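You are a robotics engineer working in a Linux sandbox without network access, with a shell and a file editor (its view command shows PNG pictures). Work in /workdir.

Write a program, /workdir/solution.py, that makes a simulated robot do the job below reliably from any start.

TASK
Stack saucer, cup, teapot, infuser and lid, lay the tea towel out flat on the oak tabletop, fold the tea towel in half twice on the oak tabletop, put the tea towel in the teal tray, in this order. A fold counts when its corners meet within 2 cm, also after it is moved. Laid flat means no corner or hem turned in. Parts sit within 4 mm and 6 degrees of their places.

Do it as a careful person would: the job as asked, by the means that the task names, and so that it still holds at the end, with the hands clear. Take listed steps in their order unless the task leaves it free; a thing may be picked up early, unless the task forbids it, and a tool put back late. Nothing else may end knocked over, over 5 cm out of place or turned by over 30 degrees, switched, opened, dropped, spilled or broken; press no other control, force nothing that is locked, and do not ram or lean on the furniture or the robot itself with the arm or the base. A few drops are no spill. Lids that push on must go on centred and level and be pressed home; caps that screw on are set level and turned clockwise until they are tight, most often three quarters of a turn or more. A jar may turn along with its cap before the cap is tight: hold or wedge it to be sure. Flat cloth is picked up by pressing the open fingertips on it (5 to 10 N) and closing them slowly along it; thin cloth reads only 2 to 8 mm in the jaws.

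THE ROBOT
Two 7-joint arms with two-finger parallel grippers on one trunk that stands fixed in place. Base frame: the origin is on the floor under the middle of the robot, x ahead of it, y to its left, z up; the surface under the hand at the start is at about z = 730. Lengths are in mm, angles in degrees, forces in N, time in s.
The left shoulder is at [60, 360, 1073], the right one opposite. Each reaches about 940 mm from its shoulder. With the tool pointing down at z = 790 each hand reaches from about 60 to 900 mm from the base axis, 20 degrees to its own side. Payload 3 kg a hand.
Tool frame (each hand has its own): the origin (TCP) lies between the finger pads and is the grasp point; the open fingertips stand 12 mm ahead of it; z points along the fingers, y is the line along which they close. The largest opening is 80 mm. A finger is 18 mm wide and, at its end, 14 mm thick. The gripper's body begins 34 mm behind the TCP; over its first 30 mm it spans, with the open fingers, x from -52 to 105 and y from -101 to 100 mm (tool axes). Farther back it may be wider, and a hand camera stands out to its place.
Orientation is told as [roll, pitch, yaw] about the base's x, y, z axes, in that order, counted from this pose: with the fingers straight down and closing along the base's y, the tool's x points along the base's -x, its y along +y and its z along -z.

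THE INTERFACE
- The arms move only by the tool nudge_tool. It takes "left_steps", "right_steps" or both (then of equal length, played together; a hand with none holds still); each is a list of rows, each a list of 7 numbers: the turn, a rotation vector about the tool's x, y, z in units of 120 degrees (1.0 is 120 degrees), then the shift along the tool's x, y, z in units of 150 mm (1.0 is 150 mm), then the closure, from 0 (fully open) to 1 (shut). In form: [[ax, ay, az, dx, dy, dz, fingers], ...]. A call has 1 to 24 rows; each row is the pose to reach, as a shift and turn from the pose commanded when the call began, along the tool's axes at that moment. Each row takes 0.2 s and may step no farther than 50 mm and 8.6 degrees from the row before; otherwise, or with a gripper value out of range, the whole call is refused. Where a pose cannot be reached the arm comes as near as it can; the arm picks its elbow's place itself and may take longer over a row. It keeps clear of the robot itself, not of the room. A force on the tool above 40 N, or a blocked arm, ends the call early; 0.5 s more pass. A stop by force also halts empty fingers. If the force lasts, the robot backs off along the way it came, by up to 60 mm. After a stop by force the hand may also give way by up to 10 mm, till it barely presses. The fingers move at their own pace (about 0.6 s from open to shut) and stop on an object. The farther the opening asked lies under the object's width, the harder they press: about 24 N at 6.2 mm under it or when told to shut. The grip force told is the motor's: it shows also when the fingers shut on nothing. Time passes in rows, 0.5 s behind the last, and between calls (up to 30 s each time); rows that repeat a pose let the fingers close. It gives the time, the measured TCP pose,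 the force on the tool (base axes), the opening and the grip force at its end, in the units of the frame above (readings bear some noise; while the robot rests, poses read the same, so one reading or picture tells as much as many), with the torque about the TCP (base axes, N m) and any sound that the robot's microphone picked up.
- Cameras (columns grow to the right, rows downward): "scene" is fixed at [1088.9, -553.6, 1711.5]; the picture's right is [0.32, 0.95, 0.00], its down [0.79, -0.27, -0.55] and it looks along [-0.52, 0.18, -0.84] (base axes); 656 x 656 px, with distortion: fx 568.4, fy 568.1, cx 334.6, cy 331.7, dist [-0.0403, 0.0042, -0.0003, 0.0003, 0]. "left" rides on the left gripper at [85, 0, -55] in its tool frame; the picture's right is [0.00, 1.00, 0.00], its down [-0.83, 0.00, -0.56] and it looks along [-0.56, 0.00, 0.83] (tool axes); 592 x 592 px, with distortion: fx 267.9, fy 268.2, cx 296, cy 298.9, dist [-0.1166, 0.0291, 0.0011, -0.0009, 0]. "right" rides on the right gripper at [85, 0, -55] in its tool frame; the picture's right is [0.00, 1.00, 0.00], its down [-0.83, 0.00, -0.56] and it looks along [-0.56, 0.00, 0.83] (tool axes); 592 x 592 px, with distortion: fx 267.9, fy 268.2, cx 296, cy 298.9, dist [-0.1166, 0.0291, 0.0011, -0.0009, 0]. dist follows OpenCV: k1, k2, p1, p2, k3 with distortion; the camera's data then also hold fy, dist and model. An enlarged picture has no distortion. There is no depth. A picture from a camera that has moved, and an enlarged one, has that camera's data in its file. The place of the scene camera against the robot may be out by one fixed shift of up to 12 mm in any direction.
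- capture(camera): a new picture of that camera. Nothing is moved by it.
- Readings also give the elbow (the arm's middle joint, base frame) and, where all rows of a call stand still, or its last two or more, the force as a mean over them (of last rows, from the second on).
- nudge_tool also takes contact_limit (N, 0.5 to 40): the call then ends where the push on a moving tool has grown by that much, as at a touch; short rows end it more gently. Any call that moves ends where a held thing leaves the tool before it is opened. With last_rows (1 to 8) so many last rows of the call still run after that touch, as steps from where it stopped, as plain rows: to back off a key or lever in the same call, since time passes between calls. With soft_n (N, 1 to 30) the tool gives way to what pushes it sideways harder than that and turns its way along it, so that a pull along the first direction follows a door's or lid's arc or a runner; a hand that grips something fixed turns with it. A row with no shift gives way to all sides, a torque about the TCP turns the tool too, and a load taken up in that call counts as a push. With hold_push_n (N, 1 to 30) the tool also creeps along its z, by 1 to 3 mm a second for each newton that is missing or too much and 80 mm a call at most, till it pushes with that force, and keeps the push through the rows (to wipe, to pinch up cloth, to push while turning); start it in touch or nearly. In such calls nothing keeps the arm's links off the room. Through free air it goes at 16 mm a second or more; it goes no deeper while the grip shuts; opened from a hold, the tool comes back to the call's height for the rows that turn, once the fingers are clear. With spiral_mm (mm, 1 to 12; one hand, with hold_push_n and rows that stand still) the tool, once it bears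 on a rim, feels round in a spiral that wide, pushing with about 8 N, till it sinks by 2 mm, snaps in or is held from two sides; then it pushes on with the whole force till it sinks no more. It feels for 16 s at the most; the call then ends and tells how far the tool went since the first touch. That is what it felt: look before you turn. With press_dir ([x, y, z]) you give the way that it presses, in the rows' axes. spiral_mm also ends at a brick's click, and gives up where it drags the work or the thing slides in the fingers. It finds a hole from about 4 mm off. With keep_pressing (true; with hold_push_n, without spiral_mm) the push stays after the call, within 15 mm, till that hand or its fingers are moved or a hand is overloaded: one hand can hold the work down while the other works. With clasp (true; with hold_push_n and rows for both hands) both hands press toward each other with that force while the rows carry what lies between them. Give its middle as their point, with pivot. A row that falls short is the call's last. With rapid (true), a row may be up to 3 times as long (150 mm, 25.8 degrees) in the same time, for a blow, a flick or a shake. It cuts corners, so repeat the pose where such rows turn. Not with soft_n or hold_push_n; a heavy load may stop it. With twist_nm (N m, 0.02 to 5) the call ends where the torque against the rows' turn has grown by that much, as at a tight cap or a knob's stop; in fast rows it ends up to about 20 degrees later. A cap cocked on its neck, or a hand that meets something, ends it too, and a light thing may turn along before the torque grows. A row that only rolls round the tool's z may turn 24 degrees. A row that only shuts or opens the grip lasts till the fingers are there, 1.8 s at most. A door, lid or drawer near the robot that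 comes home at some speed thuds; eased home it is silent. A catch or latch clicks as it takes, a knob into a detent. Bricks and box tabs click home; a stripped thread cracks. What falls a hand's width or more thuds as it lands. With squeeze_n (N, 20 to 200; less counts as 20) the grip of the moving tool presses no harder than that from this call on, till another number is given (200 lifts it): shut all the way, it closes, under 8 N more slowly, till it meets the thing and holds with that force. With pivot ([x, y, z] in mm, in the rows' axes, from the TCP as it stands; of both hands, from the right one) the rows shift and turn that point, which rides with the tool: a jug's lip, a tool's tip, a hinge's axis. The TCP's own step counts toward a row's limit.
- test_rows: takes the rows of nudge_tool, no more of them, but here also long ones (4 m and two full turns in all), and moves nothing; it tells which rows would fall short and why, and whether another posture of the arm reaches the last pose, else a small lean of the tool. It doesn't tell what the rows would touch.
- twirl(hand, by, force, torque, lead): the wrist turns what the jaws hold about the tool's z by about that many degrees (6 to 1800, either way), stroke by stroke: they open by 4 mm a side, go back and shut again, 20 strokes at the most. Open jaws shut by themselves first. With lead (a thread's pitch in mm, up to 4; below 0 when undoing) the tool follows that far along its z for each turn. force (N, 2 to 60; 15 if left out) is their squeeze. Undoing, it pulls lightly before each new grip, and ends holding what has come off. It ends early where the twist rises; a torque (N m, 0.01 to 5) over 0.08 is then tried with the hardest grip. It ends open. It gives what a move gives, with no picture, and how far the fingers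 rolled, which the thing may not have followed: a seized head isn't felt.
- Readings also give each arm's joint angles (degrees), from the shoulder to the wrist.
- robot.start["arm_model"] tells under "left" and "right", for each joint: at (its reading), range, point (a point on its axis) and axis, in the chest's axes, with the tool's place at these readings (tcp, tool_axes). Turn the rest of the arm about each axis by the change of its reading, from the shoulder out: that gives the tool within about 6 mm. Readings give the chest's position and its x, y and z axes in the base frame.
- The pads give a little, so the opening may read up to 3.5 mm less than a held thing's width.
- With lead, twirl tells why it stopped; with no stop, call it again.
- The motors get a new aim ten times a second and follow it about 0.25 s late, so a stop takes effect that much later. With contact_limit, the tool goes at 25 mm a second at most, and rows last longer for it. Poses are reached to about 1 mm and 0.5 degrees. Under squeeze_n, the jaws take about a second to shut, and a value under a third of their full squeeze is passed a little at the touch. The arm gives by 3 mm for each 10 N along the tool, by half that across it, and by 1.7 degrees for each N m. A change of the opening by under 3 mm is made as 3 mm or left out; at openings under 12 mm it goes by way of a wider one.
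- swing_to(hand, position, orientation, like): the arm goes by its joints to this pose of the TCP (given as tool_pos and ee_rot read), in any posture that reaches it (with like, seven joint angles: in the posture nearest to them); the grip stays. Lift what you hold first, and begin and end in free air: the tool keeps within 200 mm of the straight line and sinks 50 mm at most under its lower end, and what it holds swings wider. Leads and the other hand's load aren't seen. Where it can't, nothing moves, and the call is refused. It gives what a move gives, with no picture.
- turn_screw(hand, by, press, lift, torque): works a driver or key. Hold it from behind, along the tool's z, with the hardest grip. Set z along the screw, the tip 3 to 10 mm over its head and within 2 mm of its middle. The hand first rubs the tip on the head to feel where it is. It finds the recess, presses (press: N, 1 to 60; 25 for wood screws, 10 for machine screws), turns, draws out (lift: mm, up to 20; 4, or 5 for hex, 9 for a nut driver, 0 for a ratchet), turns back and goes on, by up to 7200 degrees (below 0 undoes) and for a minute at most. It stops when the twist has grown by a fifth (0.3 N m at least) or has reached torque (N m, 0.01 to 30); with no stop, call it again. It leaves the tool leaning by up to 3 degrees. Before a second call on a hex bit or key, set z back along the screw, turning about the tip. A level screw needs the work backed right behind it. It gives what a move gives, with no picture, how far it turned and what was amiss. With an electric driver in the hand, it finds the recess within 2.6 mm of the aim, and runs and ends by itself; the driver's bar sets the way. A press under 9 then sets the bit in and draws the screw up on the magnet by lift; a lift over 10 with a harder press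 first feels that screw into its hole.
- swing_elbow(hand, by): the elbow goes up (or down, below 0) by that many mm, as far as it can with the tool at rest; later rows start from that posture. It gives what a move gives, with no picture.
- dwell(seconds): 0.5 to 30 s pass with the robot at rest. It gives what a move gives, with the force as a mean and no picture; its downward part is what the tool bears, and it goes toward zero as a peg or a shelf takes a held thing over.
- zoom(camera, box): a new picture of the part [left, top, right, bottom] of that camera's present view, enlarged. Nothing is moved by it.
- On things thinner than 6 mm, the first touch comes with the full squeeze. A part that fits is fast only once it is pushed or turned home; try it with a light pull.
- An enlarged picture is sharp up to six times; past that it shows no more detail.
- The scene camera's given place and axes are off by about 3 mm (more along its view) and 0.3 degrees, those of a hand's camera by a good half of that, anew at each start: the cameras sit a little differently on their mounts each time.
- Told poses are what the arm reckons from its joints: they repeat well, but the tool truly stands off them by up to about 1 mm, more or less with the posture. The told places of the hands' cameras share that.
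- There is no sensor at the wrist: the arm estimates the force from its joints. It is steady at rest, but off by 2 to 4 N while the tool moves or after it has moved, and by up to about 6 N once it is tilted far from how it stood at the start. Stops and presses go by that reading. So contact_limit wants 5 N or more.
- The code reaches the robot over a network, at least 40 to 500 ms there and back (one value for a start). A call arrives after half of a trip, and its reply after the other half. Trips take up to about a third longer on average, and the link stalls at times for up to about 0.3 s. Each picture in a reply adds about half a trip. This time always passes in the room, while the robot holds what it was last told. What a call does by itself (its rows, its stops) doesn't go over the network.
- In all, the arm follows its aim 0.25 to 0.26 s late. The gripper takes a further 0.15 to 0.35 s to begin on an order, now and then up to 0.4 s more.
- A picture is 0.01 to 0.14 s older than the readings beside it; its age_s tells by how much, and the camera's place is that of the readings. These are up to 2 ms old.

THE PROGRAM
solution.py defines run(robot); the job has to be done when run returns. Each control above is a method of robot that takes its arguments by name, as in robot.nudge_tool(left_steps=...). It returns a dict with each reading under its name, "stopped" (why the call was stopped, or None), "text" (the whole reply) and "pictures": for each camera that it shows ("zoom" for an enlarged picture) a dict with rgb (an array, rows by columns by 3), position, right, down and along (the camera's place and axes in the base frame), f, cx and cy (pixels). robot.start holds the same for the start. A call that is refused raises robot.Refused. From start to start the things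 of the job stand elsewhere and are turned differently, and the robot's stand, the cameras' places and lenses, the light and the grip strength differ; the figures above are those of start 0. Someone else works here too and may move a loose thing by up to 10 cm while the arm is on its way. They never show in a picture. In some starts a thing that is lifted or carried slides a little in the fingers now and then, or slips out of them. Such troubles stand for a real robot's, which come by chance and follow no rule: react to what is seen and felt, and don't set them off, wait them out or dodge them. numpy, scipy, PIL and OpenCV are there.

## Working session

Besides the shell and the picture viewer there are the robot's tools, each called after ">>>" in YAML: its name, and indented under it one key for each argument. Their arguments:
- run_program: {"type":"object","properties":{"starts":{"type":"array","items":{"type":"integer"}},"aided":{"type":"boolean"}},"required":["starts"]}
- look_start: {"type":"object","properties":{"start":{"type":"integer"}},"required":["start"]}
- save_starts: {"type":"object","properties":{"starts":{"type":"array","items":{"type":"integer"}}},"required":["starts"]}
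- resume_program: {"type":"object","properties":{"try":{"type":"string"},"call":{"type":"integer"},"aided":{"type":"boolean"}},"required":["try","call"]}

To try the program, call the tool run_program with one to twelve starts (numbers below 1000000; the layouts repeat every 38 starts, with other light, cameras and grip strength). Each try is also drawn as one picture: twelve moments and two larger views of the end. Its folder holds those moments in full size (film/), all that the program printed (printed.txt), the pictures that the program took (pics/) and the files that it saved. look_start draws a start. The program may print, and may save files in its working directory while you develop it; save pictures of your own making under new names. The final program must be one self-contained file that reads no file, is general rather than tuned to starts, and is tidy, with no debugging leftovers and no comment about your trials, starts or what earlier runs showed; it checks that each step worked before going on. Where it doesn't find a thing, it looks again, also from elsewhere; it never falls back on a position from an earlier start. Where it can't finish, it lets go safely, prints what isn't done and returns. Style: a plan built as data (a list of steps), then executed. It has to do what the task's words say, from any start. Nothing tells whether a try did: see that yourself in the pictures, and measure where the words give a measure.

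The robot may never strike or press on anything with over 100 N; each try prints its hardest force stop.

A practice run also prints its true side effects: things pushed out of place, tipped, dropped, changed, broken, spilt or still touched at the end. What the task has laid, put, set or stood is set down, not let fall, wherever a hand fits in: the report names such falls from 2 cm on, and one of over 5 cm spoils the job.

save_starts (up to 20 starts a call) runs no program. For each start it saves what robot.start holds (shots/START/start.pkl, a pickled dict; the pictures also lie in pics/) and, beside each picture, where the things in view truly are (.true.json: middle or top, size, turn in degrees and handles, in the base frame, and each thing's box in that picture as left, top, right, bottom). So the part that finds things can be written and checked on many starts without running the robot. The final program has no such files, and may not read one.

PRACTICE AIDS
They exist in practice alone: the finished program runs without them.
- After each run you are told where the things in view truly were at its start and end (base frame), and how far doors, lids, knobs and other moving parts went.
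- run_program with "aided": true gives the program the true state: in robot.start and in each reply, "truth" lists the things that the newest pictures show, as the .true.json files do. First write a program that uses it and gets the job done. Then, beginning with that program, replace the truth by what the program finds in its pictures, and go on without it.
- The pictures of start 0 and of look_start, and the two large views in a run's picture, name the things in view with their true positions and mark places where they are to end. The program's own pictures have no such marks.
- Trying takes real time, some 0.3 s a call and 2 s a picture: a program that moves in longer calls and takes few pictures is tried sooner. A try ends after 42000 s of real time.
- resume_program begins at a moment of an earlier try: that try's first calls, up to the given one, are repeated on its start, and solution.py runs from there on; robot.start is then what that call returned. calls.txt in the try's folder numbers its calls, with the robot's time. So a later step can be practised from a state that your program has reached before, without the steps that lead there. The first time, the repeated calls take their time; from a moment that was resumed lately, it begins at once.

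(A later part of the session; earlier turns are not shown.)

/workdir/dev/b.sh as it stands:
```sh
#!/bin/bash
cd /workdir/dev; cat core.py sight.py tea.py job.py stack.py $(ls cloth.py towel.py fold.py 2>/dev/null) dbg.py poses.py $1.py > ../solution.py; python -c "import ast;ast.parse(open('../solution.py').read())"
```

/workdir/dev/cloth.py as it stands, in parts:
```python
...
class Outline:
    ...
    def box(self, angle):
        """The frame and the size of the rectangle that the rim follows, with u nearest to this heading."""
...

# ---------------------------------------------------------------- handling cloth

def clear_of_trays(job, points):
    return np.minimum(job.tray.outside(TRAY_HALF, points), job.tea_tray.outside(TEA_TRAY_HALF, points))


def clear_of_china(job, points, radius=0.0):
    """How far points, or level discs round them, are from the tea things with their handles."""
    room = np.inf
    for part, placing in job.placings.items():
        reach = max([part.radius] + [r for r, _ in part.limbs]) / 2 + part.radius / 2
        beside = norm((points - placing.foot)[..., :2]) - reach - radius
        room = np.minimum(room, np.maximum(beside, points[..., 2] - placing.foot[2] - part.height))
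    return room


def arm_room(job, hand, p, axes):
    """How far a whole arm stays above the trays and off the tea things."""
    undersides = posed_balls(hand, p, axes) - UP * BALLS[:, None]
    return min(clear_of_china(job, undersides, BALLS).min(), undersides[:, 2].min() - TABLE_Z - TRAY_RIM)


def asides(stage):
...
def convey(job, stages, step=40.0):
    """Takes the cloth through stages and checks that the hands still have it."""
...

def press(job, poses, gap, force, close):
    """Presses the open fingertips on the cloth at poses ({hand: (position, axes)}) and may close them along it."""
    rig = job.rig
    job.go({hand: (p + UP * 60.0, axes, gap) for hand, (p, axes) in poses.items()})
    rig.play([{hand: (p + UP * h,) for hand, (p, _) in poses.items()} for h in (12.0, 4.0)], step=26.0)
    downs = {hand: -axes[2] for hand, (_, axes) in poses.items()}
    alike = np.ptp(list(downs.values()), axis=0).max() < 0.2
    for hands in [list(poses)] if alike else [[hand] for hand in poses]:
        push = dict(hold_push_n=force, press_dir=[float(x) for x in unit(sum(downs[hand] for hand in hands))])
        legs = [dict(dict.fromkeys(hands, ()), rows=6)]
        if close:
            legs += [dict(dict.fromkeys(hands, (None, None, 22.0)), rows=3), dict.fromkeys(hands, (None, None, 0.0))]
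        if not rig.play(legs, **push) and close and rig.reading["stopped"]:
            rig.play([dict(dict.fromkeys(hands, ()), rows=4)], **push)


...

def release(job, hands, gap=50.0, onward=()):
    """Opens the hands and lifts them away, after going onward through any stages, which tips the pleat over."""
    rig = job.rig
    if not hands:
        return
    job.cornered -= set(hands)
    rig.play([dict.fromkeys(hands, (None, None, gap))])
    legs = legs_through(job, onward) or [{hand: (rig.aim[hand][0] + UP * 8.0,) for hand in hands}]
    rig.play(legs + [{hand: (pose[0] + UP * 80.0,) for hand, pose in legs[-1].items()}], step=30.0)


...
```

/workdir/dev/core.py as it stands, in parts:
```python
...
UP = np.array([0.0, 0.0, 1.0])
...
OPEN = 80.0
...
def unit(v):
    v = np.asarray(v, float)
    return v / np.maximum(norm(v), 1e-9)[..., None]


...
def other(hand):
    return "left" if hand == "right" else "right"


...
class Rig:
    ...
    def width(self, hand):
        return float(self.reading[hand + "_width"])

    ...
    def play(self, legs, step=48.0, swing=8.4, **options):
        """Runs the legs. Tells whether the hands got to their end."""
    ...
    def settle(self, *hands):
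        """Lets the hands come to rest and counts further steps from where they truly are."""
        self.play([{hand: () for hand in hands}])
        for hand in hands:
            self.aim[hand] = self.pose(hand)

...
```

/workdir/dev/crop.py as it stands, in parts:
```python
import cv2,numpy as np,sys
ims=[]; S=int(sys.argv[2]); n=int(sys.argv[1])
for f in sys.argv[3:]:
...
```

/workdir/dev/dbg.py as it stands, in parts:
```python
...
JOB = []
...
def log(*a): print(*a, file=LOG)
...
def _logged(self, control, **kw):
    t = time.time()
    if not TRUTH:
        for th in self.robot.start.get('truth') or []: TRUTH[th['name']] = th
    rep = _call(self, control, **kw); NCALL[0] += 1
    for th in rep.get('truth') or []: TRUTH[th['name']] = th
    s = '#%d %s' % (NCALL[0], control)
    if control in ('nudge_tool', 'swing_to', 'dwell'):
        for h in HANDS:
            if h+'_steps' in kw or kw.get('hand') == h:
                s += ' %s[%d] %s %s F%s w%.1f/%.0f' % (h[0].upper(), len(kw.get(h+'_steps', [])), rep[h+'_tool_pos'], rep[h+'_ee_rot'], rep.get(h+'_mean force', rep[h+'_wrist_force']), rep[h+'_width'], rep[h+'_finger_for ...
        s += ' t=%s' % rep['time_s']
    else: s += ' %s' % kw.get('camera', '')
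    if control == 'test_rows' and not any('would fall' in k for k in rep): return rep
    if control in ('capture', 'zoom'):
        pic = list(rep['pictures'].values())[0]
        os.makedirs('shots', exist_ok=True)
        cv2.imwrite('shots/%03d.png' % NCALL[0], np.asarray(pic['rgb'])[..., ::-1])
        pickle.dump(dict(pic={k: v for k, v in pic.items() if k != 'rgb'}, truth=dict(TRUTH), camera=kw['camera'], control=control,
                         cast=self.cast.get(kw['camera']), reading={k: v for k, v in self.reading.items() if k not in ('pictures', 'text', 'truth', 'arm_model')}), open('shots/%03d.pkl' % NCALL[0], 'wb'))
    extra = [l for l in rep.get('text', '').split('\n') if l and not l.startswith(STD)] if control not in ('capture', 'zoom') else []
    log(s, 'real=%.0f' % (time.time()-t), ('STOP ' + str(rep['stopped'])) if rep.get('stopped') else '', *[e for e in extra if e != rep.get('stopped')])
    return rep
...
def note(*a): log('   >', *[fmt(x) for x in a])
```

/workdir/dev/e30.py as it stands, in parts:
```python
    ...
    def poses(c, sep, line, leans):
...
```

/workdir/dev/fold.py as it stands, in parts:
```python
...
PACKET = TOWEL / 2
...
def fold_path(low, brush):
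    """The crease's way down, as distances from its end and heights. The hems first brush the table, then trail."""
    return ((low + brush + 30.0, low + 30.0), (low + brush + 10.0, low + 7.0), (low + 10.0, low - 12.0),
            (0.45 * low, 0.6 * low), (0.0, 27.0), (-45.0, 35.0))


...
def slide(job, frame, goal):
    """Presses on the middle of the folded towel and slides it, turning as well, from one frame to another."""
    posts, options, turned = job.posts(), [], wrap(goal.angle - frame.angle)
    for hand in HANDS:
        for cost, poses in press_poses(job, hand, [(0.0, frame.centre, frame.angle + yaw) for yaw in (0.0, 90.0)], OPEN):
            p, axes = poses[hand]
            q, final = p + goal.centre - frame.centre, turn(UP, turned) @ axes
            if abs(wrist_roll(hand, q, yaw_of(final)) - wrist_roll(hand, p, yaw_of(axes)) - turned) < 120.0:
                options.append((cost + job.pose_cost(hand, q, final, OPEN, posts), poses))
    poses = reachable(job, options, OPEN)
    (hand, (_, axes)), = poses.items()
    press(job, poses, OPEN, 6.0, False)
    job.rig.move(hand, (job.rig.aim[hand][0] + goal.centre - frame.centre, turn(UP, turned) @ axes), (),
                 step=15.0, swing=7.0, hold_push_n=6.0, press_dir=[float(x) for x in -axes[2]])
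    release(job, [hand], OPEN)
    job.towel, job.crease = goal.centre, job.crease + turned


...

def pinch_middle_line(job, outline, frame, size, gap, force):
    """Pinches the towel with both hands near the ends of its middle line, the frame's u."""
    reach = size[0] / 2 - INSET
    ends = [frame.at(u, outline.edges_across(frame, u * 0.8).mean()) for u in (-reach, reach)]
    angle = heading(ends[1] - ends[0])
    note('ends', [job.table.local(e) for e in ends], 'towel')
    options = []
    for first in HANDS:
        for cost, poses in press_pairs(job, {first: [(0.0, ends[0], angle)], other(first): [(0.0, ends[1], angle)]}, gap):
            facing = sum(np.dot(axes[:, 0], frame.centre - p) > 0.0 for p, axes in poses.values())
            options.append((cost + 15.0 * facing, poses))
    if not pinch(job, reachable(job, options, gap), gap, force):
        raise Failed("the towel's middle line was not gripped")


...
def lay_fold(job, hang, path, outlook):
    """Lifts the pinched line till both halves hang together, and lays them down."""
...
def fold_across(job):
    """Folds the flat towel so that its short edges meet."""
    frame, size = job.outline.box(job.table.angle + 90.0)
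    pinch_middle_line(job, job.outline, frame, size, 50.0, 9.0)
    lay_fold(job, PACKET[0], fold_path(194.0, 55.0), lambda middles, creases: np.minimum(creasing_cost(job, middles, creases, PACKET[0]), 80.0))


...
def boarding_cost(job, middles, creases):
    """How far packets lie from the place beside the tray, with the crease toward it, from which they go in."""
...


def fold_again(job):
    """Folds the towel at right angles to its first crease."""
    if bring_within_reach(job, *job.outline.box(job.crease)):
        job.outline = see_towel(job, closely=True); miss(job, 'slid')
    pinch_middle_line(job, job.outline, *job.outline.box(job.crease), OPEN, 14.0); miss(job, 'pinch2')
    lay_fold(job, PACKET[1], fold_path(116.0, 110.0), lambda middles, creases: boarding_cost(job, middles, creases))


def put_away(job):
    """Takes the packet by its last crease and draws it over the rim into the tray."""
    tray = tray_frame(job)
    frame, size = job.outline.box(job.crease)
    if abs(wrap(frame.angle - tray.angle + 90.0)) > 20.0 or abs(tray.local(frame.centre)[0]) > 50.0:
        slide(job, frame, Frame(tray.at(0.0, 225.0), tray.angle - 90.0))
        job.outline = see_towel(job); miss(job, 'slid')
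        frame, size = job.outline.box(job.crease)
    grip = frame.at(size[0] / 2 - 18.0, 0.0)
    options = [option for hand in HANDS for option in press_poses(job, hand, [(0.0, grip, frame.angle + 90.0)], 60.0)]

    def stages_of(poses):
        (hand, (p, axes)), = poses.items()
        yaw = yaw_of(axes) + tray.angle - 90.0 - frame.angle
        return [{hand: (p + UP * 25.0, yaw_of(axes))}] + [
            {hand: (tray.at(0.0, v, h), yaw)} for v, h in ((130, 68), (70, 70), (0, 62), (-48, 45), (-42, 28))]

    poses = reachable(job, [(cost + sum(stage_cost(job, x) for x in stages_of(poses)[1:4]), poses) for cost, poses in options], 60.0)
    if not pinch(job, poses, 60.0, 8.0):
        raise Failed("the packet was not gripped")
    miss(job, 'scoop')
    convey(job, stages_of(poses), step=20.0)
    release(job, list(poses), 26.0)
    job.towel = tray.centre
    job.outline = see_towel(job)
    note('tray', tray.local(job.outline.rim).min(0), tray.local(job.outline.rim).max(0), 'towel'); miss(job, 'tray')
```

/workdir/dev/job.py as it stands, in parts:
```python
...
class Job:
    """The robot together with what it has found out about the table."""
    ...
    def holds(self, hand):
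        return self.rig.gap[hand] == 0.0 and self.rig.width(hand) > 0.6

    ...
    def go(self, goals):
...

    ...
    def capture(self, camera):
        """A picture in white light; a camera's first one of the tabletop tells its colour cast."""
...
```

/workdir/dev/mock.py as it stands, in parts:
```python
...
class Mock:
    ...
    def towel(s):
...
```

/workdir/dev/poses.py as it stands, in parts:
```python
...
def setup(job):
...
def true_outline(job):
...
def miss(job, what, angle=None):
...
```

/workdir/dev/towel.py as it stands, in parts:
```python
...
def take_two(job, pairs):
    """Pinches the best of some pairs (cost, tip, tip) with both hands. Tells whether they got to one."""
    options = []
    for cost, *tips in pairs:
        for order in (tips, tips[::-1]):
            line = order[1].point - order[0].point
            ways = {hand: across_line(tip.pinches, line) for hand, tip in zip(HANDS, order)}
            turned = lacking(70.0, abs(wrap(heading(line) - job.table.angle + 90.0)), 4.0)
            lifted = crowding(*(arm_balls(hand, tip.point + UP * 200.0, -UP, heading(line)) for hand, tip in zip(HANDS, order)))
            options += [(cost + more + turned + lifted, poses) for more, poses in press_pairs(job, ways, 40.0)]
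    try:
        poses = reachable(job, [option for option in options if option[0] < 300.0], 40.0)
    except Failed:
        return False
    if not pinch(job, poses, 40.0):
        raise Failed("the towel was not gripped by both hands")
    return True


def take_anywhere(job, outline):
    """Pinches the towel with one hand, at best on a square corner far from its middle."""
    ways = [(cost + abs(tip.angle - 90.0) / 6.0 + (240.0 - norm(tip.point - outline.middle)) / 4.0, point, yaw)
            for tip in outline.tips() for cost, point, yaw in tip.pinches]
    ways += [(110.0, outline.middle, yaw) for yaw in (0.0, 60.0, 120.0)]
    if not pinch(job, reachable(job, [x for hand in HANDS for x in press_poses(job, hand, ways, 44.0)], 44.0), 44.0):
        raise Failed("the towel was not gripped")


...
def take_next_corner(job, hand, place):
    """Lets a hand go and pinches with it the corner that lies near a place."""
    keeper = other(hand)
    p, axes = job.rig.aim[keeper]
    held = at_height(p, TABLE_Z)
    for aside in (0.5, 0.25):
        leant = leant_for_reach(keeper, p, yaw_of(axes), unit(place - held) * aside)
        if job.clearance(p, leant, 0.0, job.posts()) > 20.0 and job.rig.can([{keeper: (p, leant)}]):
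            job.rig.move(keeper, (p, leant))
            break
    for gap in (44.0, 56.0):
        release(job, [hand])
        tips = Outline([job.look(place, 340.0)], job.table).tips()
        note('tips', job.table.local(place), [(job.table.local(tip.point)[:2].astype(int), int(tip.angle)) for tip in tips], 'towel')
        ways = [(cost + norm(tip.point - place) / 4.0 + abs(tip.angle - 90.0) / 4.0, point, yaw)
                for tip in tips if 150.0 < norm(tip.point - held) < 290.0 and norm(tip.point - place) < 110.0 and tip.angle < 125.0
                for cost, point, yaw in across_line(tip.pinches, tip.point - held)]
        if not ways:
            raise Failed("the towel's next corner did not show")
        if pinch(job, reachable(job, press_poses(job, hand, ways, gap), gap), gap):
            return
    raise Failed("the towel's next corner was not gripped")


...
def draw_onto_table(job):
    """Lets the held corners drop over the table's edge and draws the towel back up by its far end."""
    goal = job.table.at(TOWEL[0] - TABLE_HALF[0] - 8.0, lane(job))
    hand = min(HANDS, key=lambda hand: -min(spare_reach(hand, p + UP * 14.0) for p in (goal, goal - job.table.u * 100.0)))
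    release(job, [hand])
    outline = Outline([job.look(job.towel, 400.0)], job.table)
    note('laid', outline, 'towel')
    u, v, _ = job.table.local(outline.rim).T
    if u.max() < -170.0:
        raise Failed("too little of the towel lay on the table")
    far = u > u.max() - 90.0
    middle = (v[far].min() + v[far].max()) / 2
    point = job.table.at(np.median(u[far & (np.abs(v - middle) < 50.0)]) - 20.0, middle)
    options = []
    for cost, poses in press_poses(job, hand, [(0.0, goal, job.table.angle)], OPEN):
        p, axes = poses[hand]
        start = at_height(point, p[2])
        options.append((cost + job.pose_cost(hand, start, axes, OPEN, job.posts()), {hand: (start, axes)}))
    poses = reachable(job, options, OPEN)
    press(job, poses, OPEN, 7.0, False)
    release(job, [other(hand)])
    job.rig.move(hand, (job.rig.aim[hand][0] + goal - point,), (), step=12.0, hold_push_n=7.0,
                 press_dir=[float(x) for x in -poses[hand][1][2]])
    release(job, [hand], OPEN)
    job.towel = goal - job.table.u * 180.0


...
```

View /workdir/view/a.png

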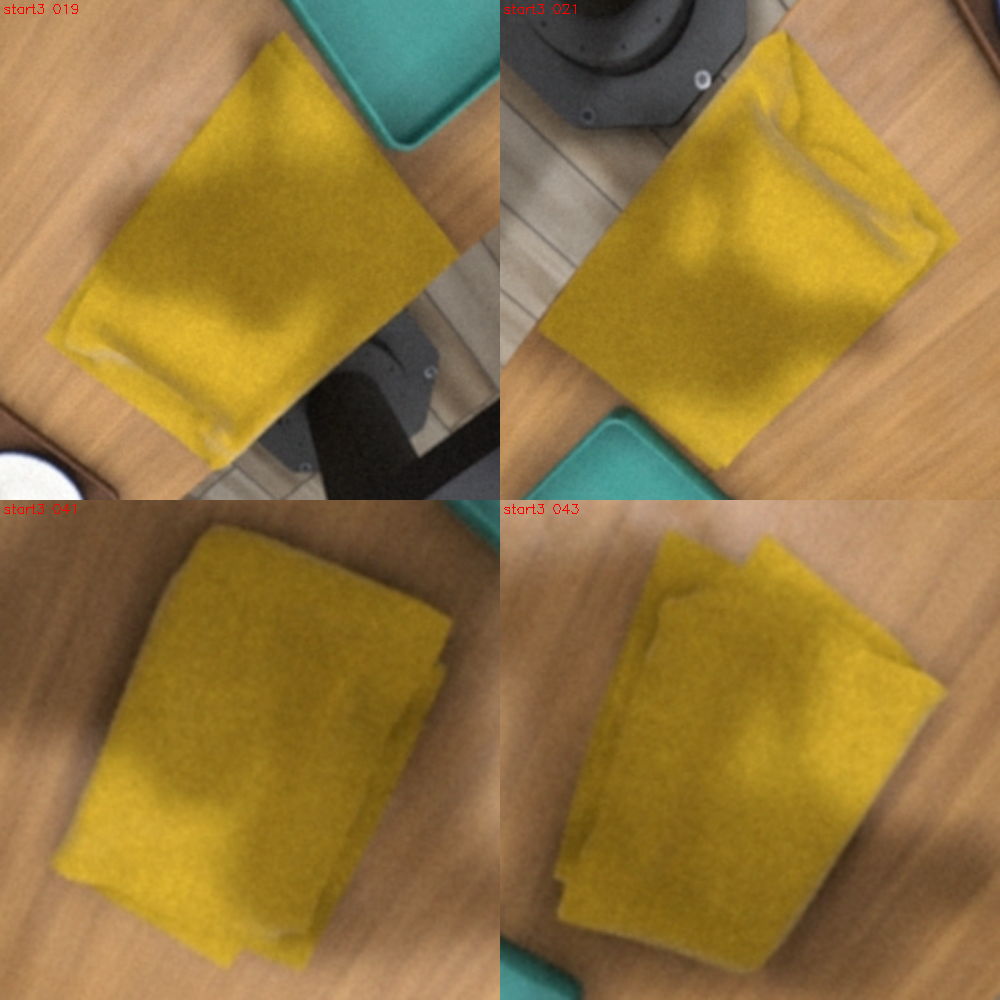

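```bash
cd /workdir; cat > dev/e33.py <<'E'
def pinch(job, poses, gap, force=9.0):
    rig = job.rig; press(job, poses, gap, force, False); hands = list(poses)
    push = dict(hold_push_n=force, press_dir=[float(x) for x in unit(sum(-axes[2] for _, axes in poses.values()))])
    miss(job, 'pressed', job.table.angle); now = gap
    for g in STAGES.pop(0):
        rig.play([dict(dict.fromkeys(hands, (None, None, g)), rows=max(int((now - g) / 4), 2))], **push); now = g
        miss(job, 'gap%d' % g, job.table.angle)
        for h in hands: rig.capture(h)
    rig.play([{hand: (rig.aim[hand][0] + UP * (6.5 + 0.45 * force),) for hand in poses}])
    miss(job, 'rose', job.table.angle)
    for h in hands: rig.capture(h)
    rig.play([dict.fromkeys(hands, (None, None, 0.0))]); rig.settle(*poses)
    miss(job, 'shut', job.table.angle)
    for h in hands: rig.capture(h)
    return all(job.holds(hand) for hand in poses)
STAGES = [(30., 18.), (34., 20.)]
def run(robot):
    job = Job(robot); JOB.append(job); setup(job)
    try:
        job.outline = true_outline(job)
        fold_across(job)
        pinch_middle_line(job, job.outline, *job.outline.box(job.crease), 54.0, 10.0)
        lay_fold(job, PACKET[1], fold_path(116.0, 110.0), lambda middles, creases: boarding_cost(job, middles, creases))
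    except Exception:
        import traceback; log(traceback.format_exc())
E
dev/b.sh e33
```

```text
(no output)
```

>>> resume_program:
  try: "042_start3"
  call: 106
  aided: true

```text
start 3: the program ran to its end; ended at 269 s after 64 calls; force stops 0; side effects: none; picture: runs/059_start3/film.png
truly, at the start (base frame, mm): blue-rimmed saucer middle [435.0, 180.0, 741.0], turned -90.0 degrees; wide teacup middle [570.0, 180.0, 759.0], turned 90.0 degrees; little teapot middle [658.0, 257.0, 770.0], turned -90.0 degrees; tea infuser middle [505.0, 303.0, 758.0], turned -90.0 degrees; teapot lid middle [418.0, 303.0, 748.0], turned -90.0 degrees; tea towel middle [617.0, -49.0, 748.0], its own corners [[552.0, -31.0, 731.0], [529.0, -118.0, 742.0], [539.0, -50.0, 770.0], [708.0, 47.0, 731.0]], 29% lying open; oak tabletop top [611.0, -50.0, 730.0], turned -90.0 degrees; basket top [537.0, -345.0, 734.0], turned -93.0 degrees; teal tray middle [537.0, -345.0, 747.0], turned -93.0 degrees; wooden tea tray middle [540.0, 228.0, 737.0], turned -90.0 degrees
truly, at the end (base frame, mm): blue-rimmed saucer middle [435.0, 180.0, 741.0], turned -90.0 degrees; wide teacup middle [570.0, 180.0, 759.0], turned 90.0 degrees; little teapot middle [658.0, 257.0, 770.0], turned -90.0 degrees; tea infuser middle [505.0, 303.0, 758.0], turned -90.0 degrees; teapot lid middle [418.0, 303.0, 748.0], turned -90.0 degrees; tea towel middle [660.0, -104.0, 734.0], its own corners [[609.0, -5.0, 731.0], [598.0, -7.0, 733.0], [591.0, -10.0, 732.0], [595.0, -11.0, 731.0]], 27% lying open; oak tabletop top [611.0, -50.0, 730.0], turned -90.0 degrees; basket top [537.0, -345.0, 734.0], turned -93.0 degrees; teal tray middle [537.0, -345.0, 747.0],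 turned -93.0 degrees
truly, parts that move: coffee mill drawer slides from 0 (shut) to 70 (open) mm: -0 at the start, -0 to -0 on the way, -0 at the end
```

```bash
cd /workdir; d=$(ls -d runs/* | tail -1); echo $d; grep -E "MISS|STOP|Trace|Error|Failed|reach|ends" $d/log.txt | cut -c1-200; ls $d/shots/*.png | xargs -n1 basename | tr '\n' ' '
```

```text
runs/059_start3
   > ends ([-80.9, -137.5, 0.0] [-86.1, 94.5, 0.0]) TRUE[[118,-154,3],[112,121,1],[-285,110,1],[-279,-163,3]] 1.0
   > reach 0 59.66 ((l [-86.1, 94.5] -88.72 10.00) (r [-80.9, -137.5] -268.72 0.08))
   > MISS pressed [[201,-132,3],[195,143,1],[-201,132,1],[-196,-142,3]] f1 [397,396] max 483 w [] t 182.9
   > MISS gap30 [[192,-134,2],[185,142,1],[-191,136,1],[-186,-142,3]] f1 [378,376] max 468 w [] t 186.4
   > MISS gap18 [[186,-134,2],[178,142,1],[-185,134,1],[-178,-143,3]] f1 [364,363] max 457 w [] t 189.1
   > MISS rose [[185,-134,3],[178,142,1],[-185,134,1],[-178,-143,3]] f1 [363,363] max 456 w [] t 191.2
   > MISS shut [[184,-135,3],[177,141,1],[-182,135,1],[-180,-142,3]] f1 [364,359] max 455 w [2.5, 2.2] t 193.9
   > MISS hang [[-9,127,33],[-2,-120,36],[-6,-138,39],[16,131,32]] f1 [25,19] max 269 w [2.5, 2.2] t 197.3
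   > MISS brush [[-13,133,1],[5,-127,1],[9,-141,1],[-1,134,1]] f1 [12,15] max 275 w [2.5, 2.2] t 199.9
   > MISS down [[-2,139,6],[-3,-137,1],[4,-139,1],[1,138,1]] f1 [6,7] max 278 w [2.5, 2.2] t 202.6
   > MISS fold [[-2,139,6],[-3,-137,1],[4,-139,1],[1,138,1]] f1 [6,7] max 278 w [] t 219.4
   > ends ([-98.3, -61.3, 0.0] [-257.3, -62.2, 0.0]) TRUE[[-79,-200,6],[-79,76,1],[-86,78,1],[-82,-199,1]] 0.5
   > reach 0 33.60 ((l [-98.3, -61.3] -179.68 10.00) (r [-257.3, -62.2] 0.32 10.00))
   > MISS pressed [[2,-139,6],[3,137,1],[-4,139,1],[0,-138,1]] f1 [5,7] max 278 w [] t 231.3
   > MISS gap34 [[1,-128,5],[2,126,2],[-3,129,1],[-1,-128,1]] f1 [4,6] max 257 w [] t 234.7
   > MISS gap20 [[1,-122,4],[3,120,2],[-2,122,1],[-1,-121,1]] f1 [4,5] max 244 w [] t 238.2
   > MISS rose [[0,-122,5],[4,120,2],[0,124,1],[-2,-122,1]] f1 [5,5] max 246 w [] t 239.7
   > MISS shut [[1,-120,5],[2,120,2],[-2,122,1],[0,-120,1]] f1 [4,5] max 242 w [4.0, 4.0] t 243.4
   > MISS hang [[2,-18,24],[0,14,31],[-1,12,15],[-1,-8,18]] f1 [12,16] max 32 w [4.0, 4.0] t 246.8
   > MISS brush [[15,4,1],[-5,0,3],[-7,-2,2],[-3,-2,1]] f1 [19,3] max 22 w [4.0, 4.0] t 251.1
   > MISS down [[12,5,1],[-4,0,3],[-6,-2,2],[-2,-2,1]] f1 [15,4] max 19 w [4.0, 4.3] t 253.0
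   > MISS fold [[11,3,1],[0,1,3],[-7,-2,2],[-3,-3,1]] f1 [15,8] max 18 w [] t 268.4
007.png 008.png 010.png 011.png 013.png 014.png 017.png 018.png 030.png 032.png 039.png 040.png 042.png 043.png 045.png 046.png 049.png 050.png 062.png 064.png 
```

```bash
cd /workdir; python - <<'E'
import cv2,numpy as np
d='runs/059_start3/shots/'
def c(n):
    im=cv2.imread(d+'%03d.png'%n)[250:450,196:396]; im=cv2.resize(im,(250,250),interpolation=cv2.INTER_CUBIC); cv2.putText(im,str(n),(3,13),0,0.45,(0,0,255),1); return im
a=np.vstack([np.hstack([c(n) for n in r]) for r in ((8,11,14,18),(40,43,46,50))])
import subprocess; subprocess.run('python dev/crop.py 2 500 '+d+'032.png '+d+'064.png',shell=True)
cv2.imwrite('view/a.png',np.vstack([a,cv2.imread('view/a.png')]))
E
```

```text
(no output)
```

View /workdir/view/a.png

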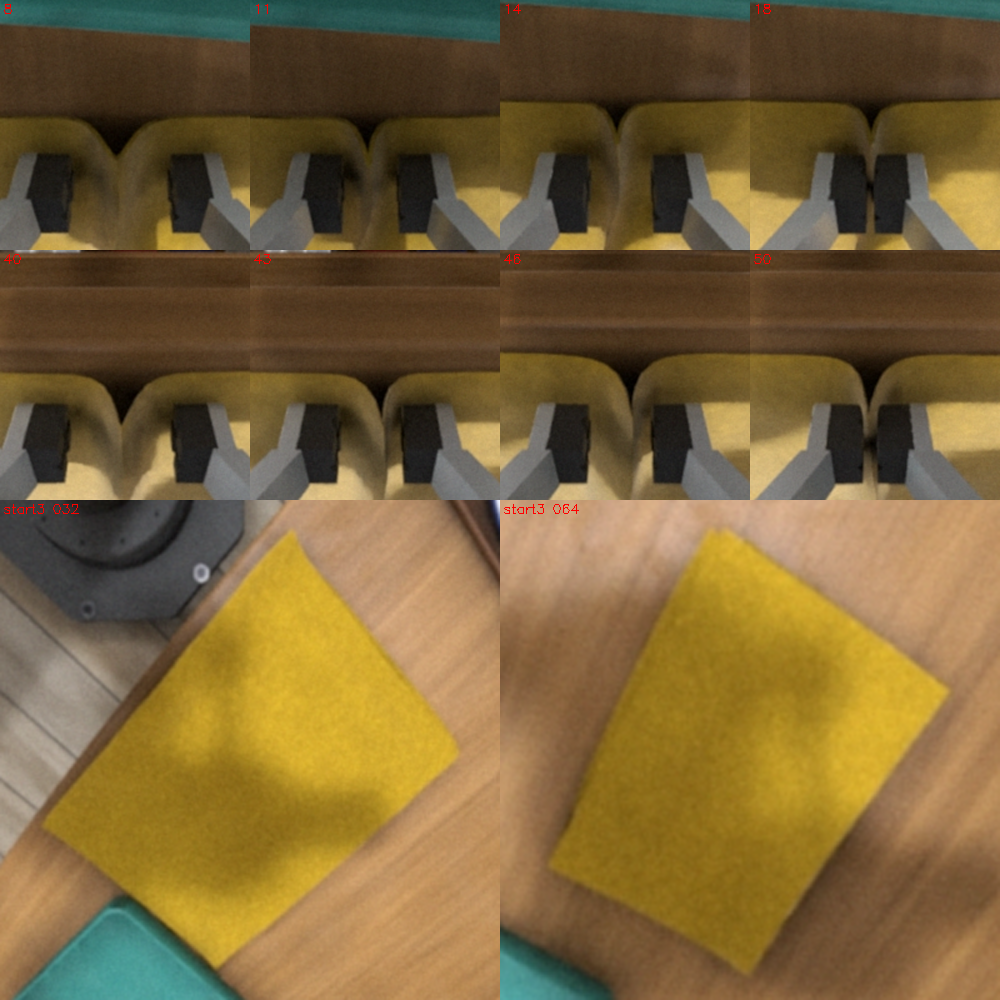

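```bash
cd /workdir; python - <<'E'
def sub(f,a,b,n=1):
    s=open(f).read(); assert s.count(a)>=1,(f,a); open(f,'w').write(s.replace(a,b))
s=open('dev/cloth.py').read()
i=s.index('def press(job'); j=s.index('def release(job')
s=s[:i]+'''def press(job, poses, gap, force, narrow=None):
    """Presses the open fingertips on the cloth at poses ({hand: (position, axes)}) and may slowly narrow their gap."""
    rig = job.rig
    job.go({hand: (p + UP * 60.0, axes, gap) for hand, (p, axes) in poses.items()})
    rig.play([{hand: (p + UP * h,) for hand, (p, _) in poses.items()} for h in (12.0, 4.0)], step=26.0)
    downs = {hand: -axes[2] for hand, (_, axes) in poses.items()}
    alike = np.ptp(list(downs.values()), axis=0).max() < 0.2
    for hands in [list(poses)] if alike else [[hand] for hand in poses]:
        legs = [dict(dict.fromkeys(hands, ()), rows=6)]
        if narrow:
            legs.append(dict(dict.fromkeys(hands, (None, None, narrow)), rows=int((gap - narrow) / 4.0)))
        rig.play(legs, hold_push_n=force, press_dir=[float(x) for x in unit(sum(downs[hand] for hand in hands))])


def pinch(job, poses, gap, narrow=14.0, rise=3.0, force=9.0):
    """Gathers a pleat at poses, takes the pressure off and shuts on it. Tells whether every hand has it."""
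    rig = job.rig
    job.cornered -= set(poses)
    press(job, poses, gap, force, narrow); miss(job, 'narrow')
    rig.play([dict({hand: (rig.aim[hand][0] + UP * (rise + 0.45 * force),) for hand in poses}, rows=2),
              dict.fromkeys(poses, ()), dict.fromkeys(poses, (None, None, 0.0))])
    rig.settle(*poses)
    note('pinch', [rig.width(hand) for hand in poses], 'towel')
    return all(job.holds(hand) for hand in poses)


'''+s[j:]
open('dev/cloth.py','w').write(s)
sub('dev/towel.py','press(job, poses, OPEN, 7.0, False)','press(job, poses, OPEN, 7.0)')
sub('dev/fold.py','press(job, poses, OPEN, 6.0, False)','press(job, poses, OPEN, 6.0)')
sub('dev/fold.py','size, gap, force):','size, gap, narrow, rise):')
sub('dev/fold.py','gap), gap, force):','gap), gap, narrow, rise):')
sub('dev/fold.py','size, 50.0, 9.0)','size, 50.0, 18.0, 6.0)')
sub('dev/fold.py','OPEN, 14.0)','OPEN, 22.0, 3.0)')
sub('dev/fold.py','fold_path(116.0, 110.0)','fold_path(114.0, 110.0)')
sub('dev/fold.py','(-45.0, 35.0)','(-50.0, 35.0)')
sub('dev/fold.py','pinch(job, poses, 60.0, 8.0)','pinch(job, poses, 60.0, 20.0, 3.0)')
sub('dev/fold.py',"miss(job, 'scoop')","miss(job, 'scoop'); job.rig.capture(list(poses)[0])")
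sub('dev/fold.py',"convey(job, stages_of(poses), step=20.0)","convey(job, stages_of(poses)[:3], step=20.0); miss(job, 'rim'); convey(job, stages_of(poses)[3:], step=20.0); miss(job, 'in')")
E
dev/b.sh e31
```

```text
(no output)
```

>>> resume_program:
  try: "042_start3"
  call: 106
  aided: true

```text
start 3: the program ran to its end; ended at 315 s after 67 calls; force stops 0; side effects: none; picture: runs/060_start3/film.png
truly, at the start (base frame, mm): blue-rimmed saucer middle [435.0, 180.0, 741.0], turned -90.0 degrees; wide teacup middle [570.0, 180.0, 759.0], turned 90.0 degrees; little teapot middle [658.0, 257.0, 770.0], turned -90.0 degrees; tea infuser middle [505.0, 303.0, 758.0], turned -90.0 degrees; teapot lid middle [418.0, 303.0, 748.0], turned -90.0 degrees; tea towel middle [617.0, -49.0, 748.0], its own corners [[552.0, -31.0, 731.0], [529.0, -118.0, 742.0], [539.0, -50.0, 770.0], [708.0, 47.0, 731.0]], 29% lying open; oak tabletop top [611.0, -50.0, 730.0], turned -90.0 degrees; basket top [537.0, -345.0, 734.0], turned -93.0 degrees; teal tray middle [537.0, -345.0, 747.0], turned -93.0 degrees; wooden tea tray middle [540.0, 228.0, 737.0], turned -90.0 degrees
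truly, at the end (base frame, mm): blue-rimmed saucer middle [435.0, 180.0, 741.0], turned -90.0 degrees; wide teacup middle [570.0, 180.0, 759.0], turned 90.0 degrees; little teapot middle [658.0, 257.0, 770.0], turned -90.0 degrees; tea infuser middle [505.0, 303.0, 758.0], turned -90.0 degrees; teapot lid middle [418.0, 303.0, 748.0], turned -90.0 degrees; tea towel middle [540.0, -338.0, 739.0], its own corners [[647.0, -286.0, 735.0], [630.0, -285.0, 743.0], [627.0, -274.0, 748.0], [613.0, -254.0, 774.0]], 29% lying open; oak tabletop top [611.0, -50.0, 730.0], turned -90.0 degrees; basket top [537.0, -345.0, 734.0], turned -93.0 degrees; teal tray middle [537.0, -345.0, 747.0], turned -93.0 degrees
truly, parts that move: coffee mill drawer slides from 0 (shut) to 70 (open) mm: -0 at the start, -0 to -0 on the way, -0 at the end
```

```bash
cd /workdir; d=$(ls -d runs/* | tail -1); echo $d; grep -E "MISS|STOP|Trace|Error|Failed|reach|> tray|> fold" $d/log.txt | cut -c1-200; ls $d/shots/*.png | xargs -n1 basename | tr '\n' ' '; tail -42 $d/calls.txt | cut -c1-60 | tr '\n' ';'
```

```text
runs/060_start3
   > reach 0 59.66 ((l [-86.1, 94.5] -88.72 10.00) (r [-80.9, -137.5] -268.72 0.08))
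   > MISS narrow [[186,-134,3],[177,144,1],[-185,134,1],[-179,-144,3]] f1 [365,362] max 457 w [] t 184.8
   > MISS hang [[-16,126,40],[5,-118,51],[0,-142,44],[10,134,38]] f1 [27,25] max 275 w [2.5, 2.5] t 190.9
   > MISS brush [[-11,126,1],[8,-120,5],[3,-142,1],[-1,134,1]] f1 [13,23] max 276 w [2.5, 2.5] t 193.3
   > MISS down [[-9,128,6],[10,-122,4],[4,-142,1],[-4,136,1]] f1 [11,21] max 277 w [2.9, 2.5] t 196.1
   > fold [-189.3, -57.2, 2.0] [-188.9, -56.8, 0.0] -177.99 [200.1, 277.9] ([6.3, 4.3, 3.1, 2.5] 4.11) TRUE[[-83,-186,6],[-102,63,4],[-96,83,1],[-88,-194,1]] 0.51
   > MISS fold [[-9,128,6],[10,-122,4],[4,-142,1],[-4,136,1]] f1 [11,21] max 277 w [] t 213.0
   > reach 0 33.27 ((l [-109.9, -55.1] -178.72 10.00) (r [-268.0, -58.6] 1.28 10.00))
   > MISS narrow [[-7,100,4],[7,-100,2],[2,-112,1],[-2,112,1]] f1 [12,14] max 224 w [] t 229.4
   > MISS pinch2 [[-7,95,4],[3,-100,2],[-2,-113,1],[6,117,1]] f1 [26,14] max 230 w [4.3, 4.3] t 236.8
   > MISS hang [[10,-5,36],[4,9,45],[6,7,33],[-20,-10,1]] f1 [46,13] max 53 w [4.3, 4.3] t 239.6
   > MISS brush [[20,18,1],[-9,10,3],[-10,11,1],[-2,-39,1]] f1 [61,2] max 61 w [4.3, 4.3] t 244.0
   > MISS down [[13,20,1],[-6,9,3],[-7,10,1],[-1,-39,1]] f1 [61,2] max 60 w [4.0, 4.3] t 246.6
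   > fold [66.3, -79.9, 2.0] [65.1, -81.9, 0.0] 3.84 [159.4, 205.2] ([16.0, 24.8, 11.9, 1.6] 17.83) TRUE[[19,25,1],[4,6,5],[2,8,3],[6,-34,1]] 0.29
   > MISS fold [[11,24,1],[-4,5,5],[-6,7,3],[-2,-35,1]] f1 [60,3] max 60 w [] t 268.4
   > reach 0 11.22 ((r [65.1, -81.9] -176.16 0.08))
   > MISS slid [[10,24,1],[-3,5,5],[-5,6,3],[-2,-35,1]] f1 [60,3] max 60 w [] t 289.1
   > reach 0 48.28 ((r [-63.0, -132.2] -2.48 0.08))
#57 nudge_tool R[16] [547.3, -181.7, 746.3] [0.2, -0.1, -2.6] F[0.14, 0.93, 8.41] w18.7/1 t=299.9 real=69 STOP stopped in row 16 (right hand): the held thing left the tool; the commanded pose is now t
   > MISS narrow [[9,25,1],[-4,4,6],[-6,6,4],[0,-35,1]] f1 [60,3] max 60 w [] t 299.9
   > MISS scoop [[10,25,1],[-4,5,6],[-6,6,4],[0,-35,1]] f1 [60,3] max 60 w [12.2] t 303.6
   > MISS rim [[7,26,1],[1,5,6],[-8,5,5],[0,-36,1]] f1 [62,9] max 61 w [12.2] t 306.0
   > MISS in [[9,19,5],[10,2,13],[-1,-2,18],[-18,-19,44]] f1 [61,13] max 60 w [12.2] t 308.4
   > tray [-110.5, -76.5, 2.0] [105.3, 101.6, 2.0] TRUE[[36,-236,5],[19,-235,13],[16,-224,18],[2,-204,44]] 0.29
   > MISS tray [[9,19,5],[10,2,13],[0,-2,18],[-19,-19,44]] f1 [61,12] max 60 w [] t 314.2
019.png 021.png 040.png 042.png 053.png 060.png 067.png 132 229.4 s nudge_tool;133 235.9 s nudge_tool;134 236.8 s nudge_tool;135 237.5 s test_rows;136 239.6 s nudge_tool;137 244.0 s nudge_tool;138 246.6 s nudge_tool;139 253.2 s nudge_tool;140 255.0 s nudge_tool;141 255.5 s test_rows;142 260.4 s nudge_tool;143 262.5 s nudge_tool;144 262.7 s test_rows;145 265.2 s nudge_tool;146 265.3 s capture;147 268.4 s nudge_tool;148 268.6 s capture;149 269.0 s test_rows;150 273.9 s nudge_tool;151 277.0 s nudge_tool;152 278.3 s nudge_tool;153 280.1 s nudge_tool;154 283.9 s nudge_tool;155 284.7 s nudge_tool;156 286.2 s nudge_tool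;157 286.6 s test_rows;158 289.1 s nudge_tool;159 289.2 s capture;160 289.8 s test_rows;161 293.9 s nudge_tool;162 295.1 s nudge_tool;163 299.9 s nudge_tool;164 302.7 s nudge_tool;165 303.6 s nudge_tool;166 303.7 s capture;167 306.0 s nudge_tool;168 308.4 s nudge_tool;169 309.6 s nudge_tool;170 311.3 s nudge_tool;171 311.7 s test_rows;172 314.2 s nudge_tool;173 314.4 s capture;
```

```bash
cd /workdir; d=runs/060_start3; grep -E "^#([5-9]|10|2[6-9]|30|5[7-9]) |pinch" $d/log.txt | cut -c1-230; grep -E "^#(6|9|12|15|16|19) " runs/059_start3/log.txt | cut -c1-200; python dev/crop.py 3 330 $d/shots/021.png $d/shots/042.png $d/shots/067.png; python - <<'E'
import cv2,numpy as np
a=cv2.imread('/workdir/view/a.png'); im=cv2.imread('/workdir/runs/060_start3/shots/060.png')[150:480,130:460]
cv2.imwrite('/workdir/view/a.png',np.hstack([a,im]))
E
```

```text
#5 nudge_tool L[14] [527.5, 44.3, 744.8] [0.2, 9.7, -88.7] F[-1.44, 0.57, 7.76] w17.3/1 R[14] [530.9, -186.0, 744.1] [-0.4, -0.1, 91.3] F[-0.23, 0.1, 8.16] w17.6/1 t=184.8 real=32 
#6 nudge_tool L[4] [527.3, 45.6, 751.9] [0.3, 9.8, -88.6] F[-0.31, 1.52, 1.1] w2.5/22 R[4] [530.5, -186.6, 749.7] [0.0, -0.2, 91.3] F[-0.16, 0.52, 0.38] w2.5/23 t=187.2 real=31 
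#7 nudge_tool L[1] [527.3, 45.6, 751.9] [0.3, 9.8, -88.6] F[0.08, 1.64, 2.89] w2.5/23 R[1] [530.5, -186.6, 749.7] [0.0, -0.2, 91.3] F[-0.39, 0.36, 0.32] w2.5/23 t=188.1 real=11 
   > pinch (2.50 2.50) TRUE[[101,-145,3],[74,130,1],[-262,117,1],[-263,-160,3]] 0.89
#9 nudge_tool L[8] [527.6, 45.4, 963.6] [-0.1, 0.3, -88.6] F[-0.9, 1.1, -0.5] w2.5/23 R[8] [530.1, -185.8, 964.5] [0.1, 0.4, 91.3] F[-0.5, -0.1, 0.1] w2.5/22 t=190.9 real=32 
#10 nudge_tool L[9] [554.9, 6.0, 911.8] [0.0, 0.2, -89.6] F[-0.1, 1.1, 2.0] w2.5/23 R[9] [554.7, -225.1, 912.2] [0.1, 0.1, 90.5] F[0.0, 0.9, 0.5] w2.5/23 t=193.3 real=30 
#26 nudge_tool L[20] [501.1, -105.8, 745.8] [0.0, -9.8, -178.9] F[-1.41, 1.66, 8.51] w20.9/1 R[20] [342.9, -108.8, 745.7] [0.0, -10.0, 1.2] F[0.26, 0.58, 8.38] w20.5/0 t=229.4 real=55 
#27 nudge_tool L[4] [500.2, -104.9, 749.8] [-0.1, -9.9, -178.8] F[-0.27, 1.13, 0.74] w4.3/8 R[4] [342.8, -109.0, 750.4] [-0.1, -10.0, 1.2] F[0.86, 0.56, 1.08] w4.3/8 t=235.9 real=43 
#28 nudge_tool L[1] [500.2, -104.9, 749.8] [-0.1, -9.9, -178.8] F[-0.29, 1.12, 0.75] w4.3/8 R[1] [342.8, -109.1, 750.4] [-0.1, -10.0, 1.2] F[0.84, 0.57, 1.08] w4.3/8 t=236.8 real=8 
   > pinch (4.30 4.30) TRUE[[-88,-161,4],[-98,34,2],[-93,47,1],[-101,-183,1]] 0.42
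   > MISS pinch2 [[-7,95,4],[3,-100,2],[-2,-113,1],[6,117,1]] f1 [26,14] max 230 w [4.3, 4.3] t 236.8
#30 nudge_tool L[5] [500.7, -105.2, 883.6] [0.0, -8.4, -178.8] F[0.1, 2.3, 0.1] w4.3/8 R[5] [343.0, -108.6, 883.9] [-0.3, -8.5, 1.5] F[1.0, -0.3, -0.5] w4.3/8 t=239.6 real=16 
#57 nudge_tool R[16] [547.3, -181.7, 746.3] [0.2, -0.1, -2.6] F[0.14, 0.93, 8.41] w18.7/1 t=299.9 real=69 STOP stopped in row 16 (right hand): the held thing left the tool; the commanded pose is now the measured one
#58 nudge_tool R[4] [547.2, -182.5, 752.7] [0.0, -0.1, -2.6] F[-0.16, 0.19, 0.05] w12.2/22 t=302.7 real=38 
#59 nudge_tool R[1] [547.2, -182.5, 752.7] [0.0, -0.1, -2.6] F[-0.16, 0.13, 0.01] w12.2/22 t=303.6 real=13 
   > pinch (12.20) TRUE[[49,-47,1],[31,-31,6],[32,-29,4],[-9,-30,1]] 0.27
#6 nudge_tool L[5] [527.2, 44.7, 744.8] [0.1, 9.6, -88.8] F[-1.16, 0.75, 8.8] w29.2/1 R[5] [530.5, -186.3, 744.3] [-0.3, 0.0, 91.4] F[-0.15, -0.36, 8.89] w29.9/1 t=186.4 real=19 
#9 nudge_tool L[3] [527.3, 44.6, 744.8] [0.3, 9.7, -88.7] F[-1.66, 0.64, 9.01] w16.2/0 R[3] [531.1, -186.3, 744.3] [-0.2, -0.2, 91.4] F[-0.64, 0.78, 8.57] w16.6/0 t=189.1 real=12 
#12 nudge_tool L[1] [527.4, 45.6, 750.9] [0.3, 10.0, -88.6] F[-1.7, 1.3, -0.5] w19.1/0 R[1] [530.2, -186.7, 750.8] [0.0, -0.1, 91.5] F[0.3, -0.1, 0.4] w19.1/0 t=191.2 real=7 
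#15 nudge_tool L[1] [527.4, 45.6, 750.9] [0.3, 10.0, -88.6] F[-1.79, 1.19, -0.61] w2.5/23 R[1] [530.3, -186.7, 750.7] [0.0, -0.1, 91.5] F[0.46, -0.1, 0.44] w2.2/22 t=193.0 real=4 
#16 nudge_tool L[1] [527.4, 45.6, 750.9] [0.3, 10.0, -88.6] F[-1.81, 1.22, -0.59] w2.5/23 R[1] [530.3, -186.7, 750.7] [0.0, -0.1, 91.5] F[0.48, -0.1, 0.43] w2.2/23 t=193.9 real=5 
```

View /workdir/view/a.png

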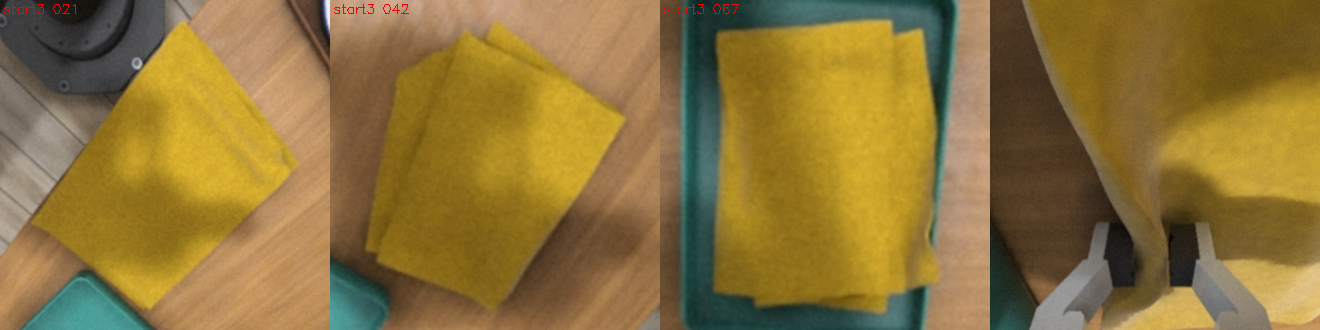

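```bash
cd /workdir; python - <<'E'
def sub(f,a,b,n=1):
    s=open(f).read(); assert s.count(a)>=1,(f,a); open(f,'w').write(s.replace(a,b))
s=open('dev/cloth.py').read()
i=s.index('def pinch(job'); j=s.index('def release(job')
s=s[:i]+'''def pinch(job, poses, grip):
    """Gathers a pleat at poses, takes the pressure off and closes on it. Tells whether every hand has it."""
    rig = job.rig
    job.cornered -= set(poses)
    press(job, poses, grip.gap, PINCH_FORCE, grip.narrow); miss(job, 'narrow')
    rig.play([dict({hand: (rig.aim[hand][0] + UP * (grip.rise + 0.45 * PINCH_FORCE),) for hand in poses}, rows=2)])
    rig.settle(*poses)
    rig.play([dict(dict.fromkeys(poses, (None, None, grip.shut)), rows=3), dict.fromkeys(poses, ())])
    note('pinch', [(rig.width(hand), rig.reading[hand + '_finger_force']) for hand in poses], 'towel')
    return all(job.holds(hand) for hand in poses)


'''+s[j:]
s=s.replace('''# ---------------------------------------------------------------- handling cloth
''','''# ---------------------------------------------------------------- handling cloth

@dataclass
class Grip:
    """How to pinch: the fingers' gap when set down and when the pleat stands, their rise then, and their last gap.

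    A fold is held lightly, since a hard squeeze makes the layers slide on each other.
    """
    gap: float
    narrow: float
    rise: float
    shut: float


PINCH_FORCE = 9.0
NIP = Grip(42.0, 14.0, 3.0, 0.0)
WIDE_NIP = Grip(56.0, 16.0, 3.0, 0.0)
ONE_LAYER = Grip(50.0, 18.0, 6.0, 3.3)
TWO_LAYERS = Grip(54.0, 20.0, 6.0, 6.2)
SCOOP = Grip(60.0, 22.0, 3.0, 0.0)

''')
open('dev/cloth.py','w').write(s)
sub('dev/job.py','self.rig.gap[hand] == 0.0 and','self.rig.gap[hand] < 8.0 and')
sub('dev/fold.py','size, gap, narrow, rise):','size, grip):')
sub('dev/fold.py','angle)]}, gap):','angle)]}, grip.gap):')
sub('dev/fold.py','options, gap), gap, narrow, rise):','options, grip.gap), grip):')
sub('dev/fold.py','size, 50.0, 18.0, 6.0)','size, ONE_LAYER)')
sub('dev/fold.py','OPEN, 22.0, 3.0)','TWO_LAYERS)')
sub('dev/fold.py','fold_path(114.0, 110.0)','fold_path(120.0, 100.0)')
sub('dev/fold.py','(-50.0, 35.0)','(-45.0, 35.0)')
sub('dev/fold.py','pinch(job, poses, 60.0, 20.0, 3.0)','pinch(job, poses, SCOOP)')
sub('dev/fold.py','(-48, 45), (-42, 28)','(-56, 45), (-48, 28)')
sub('dev/towel.py','pinch(job, poses, 40.0)','pinch(job, poses, NIP)')
sub('dev/towel.py','ways, 40.0)','ways, NIP.gap)')
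sub('dev/towel.py','300.0], 40.0)','300.0], NIP.gap)')
sub('dev/towel.py','ways, 44.0)], 44.0), 44.0)','ways, NIP.gap)], NIP.gap), NIP)')
sub('dev/towel.py','for gap in (44.0, 56.0):','for grip in (NIP, WIDE_NIP):')
sub('dev/towel.py','ways, gap), gap), gap)','ways, grip.gap), grip.gap), grip)')
E
dev/b.sh e31
```

```text
(no output)
```

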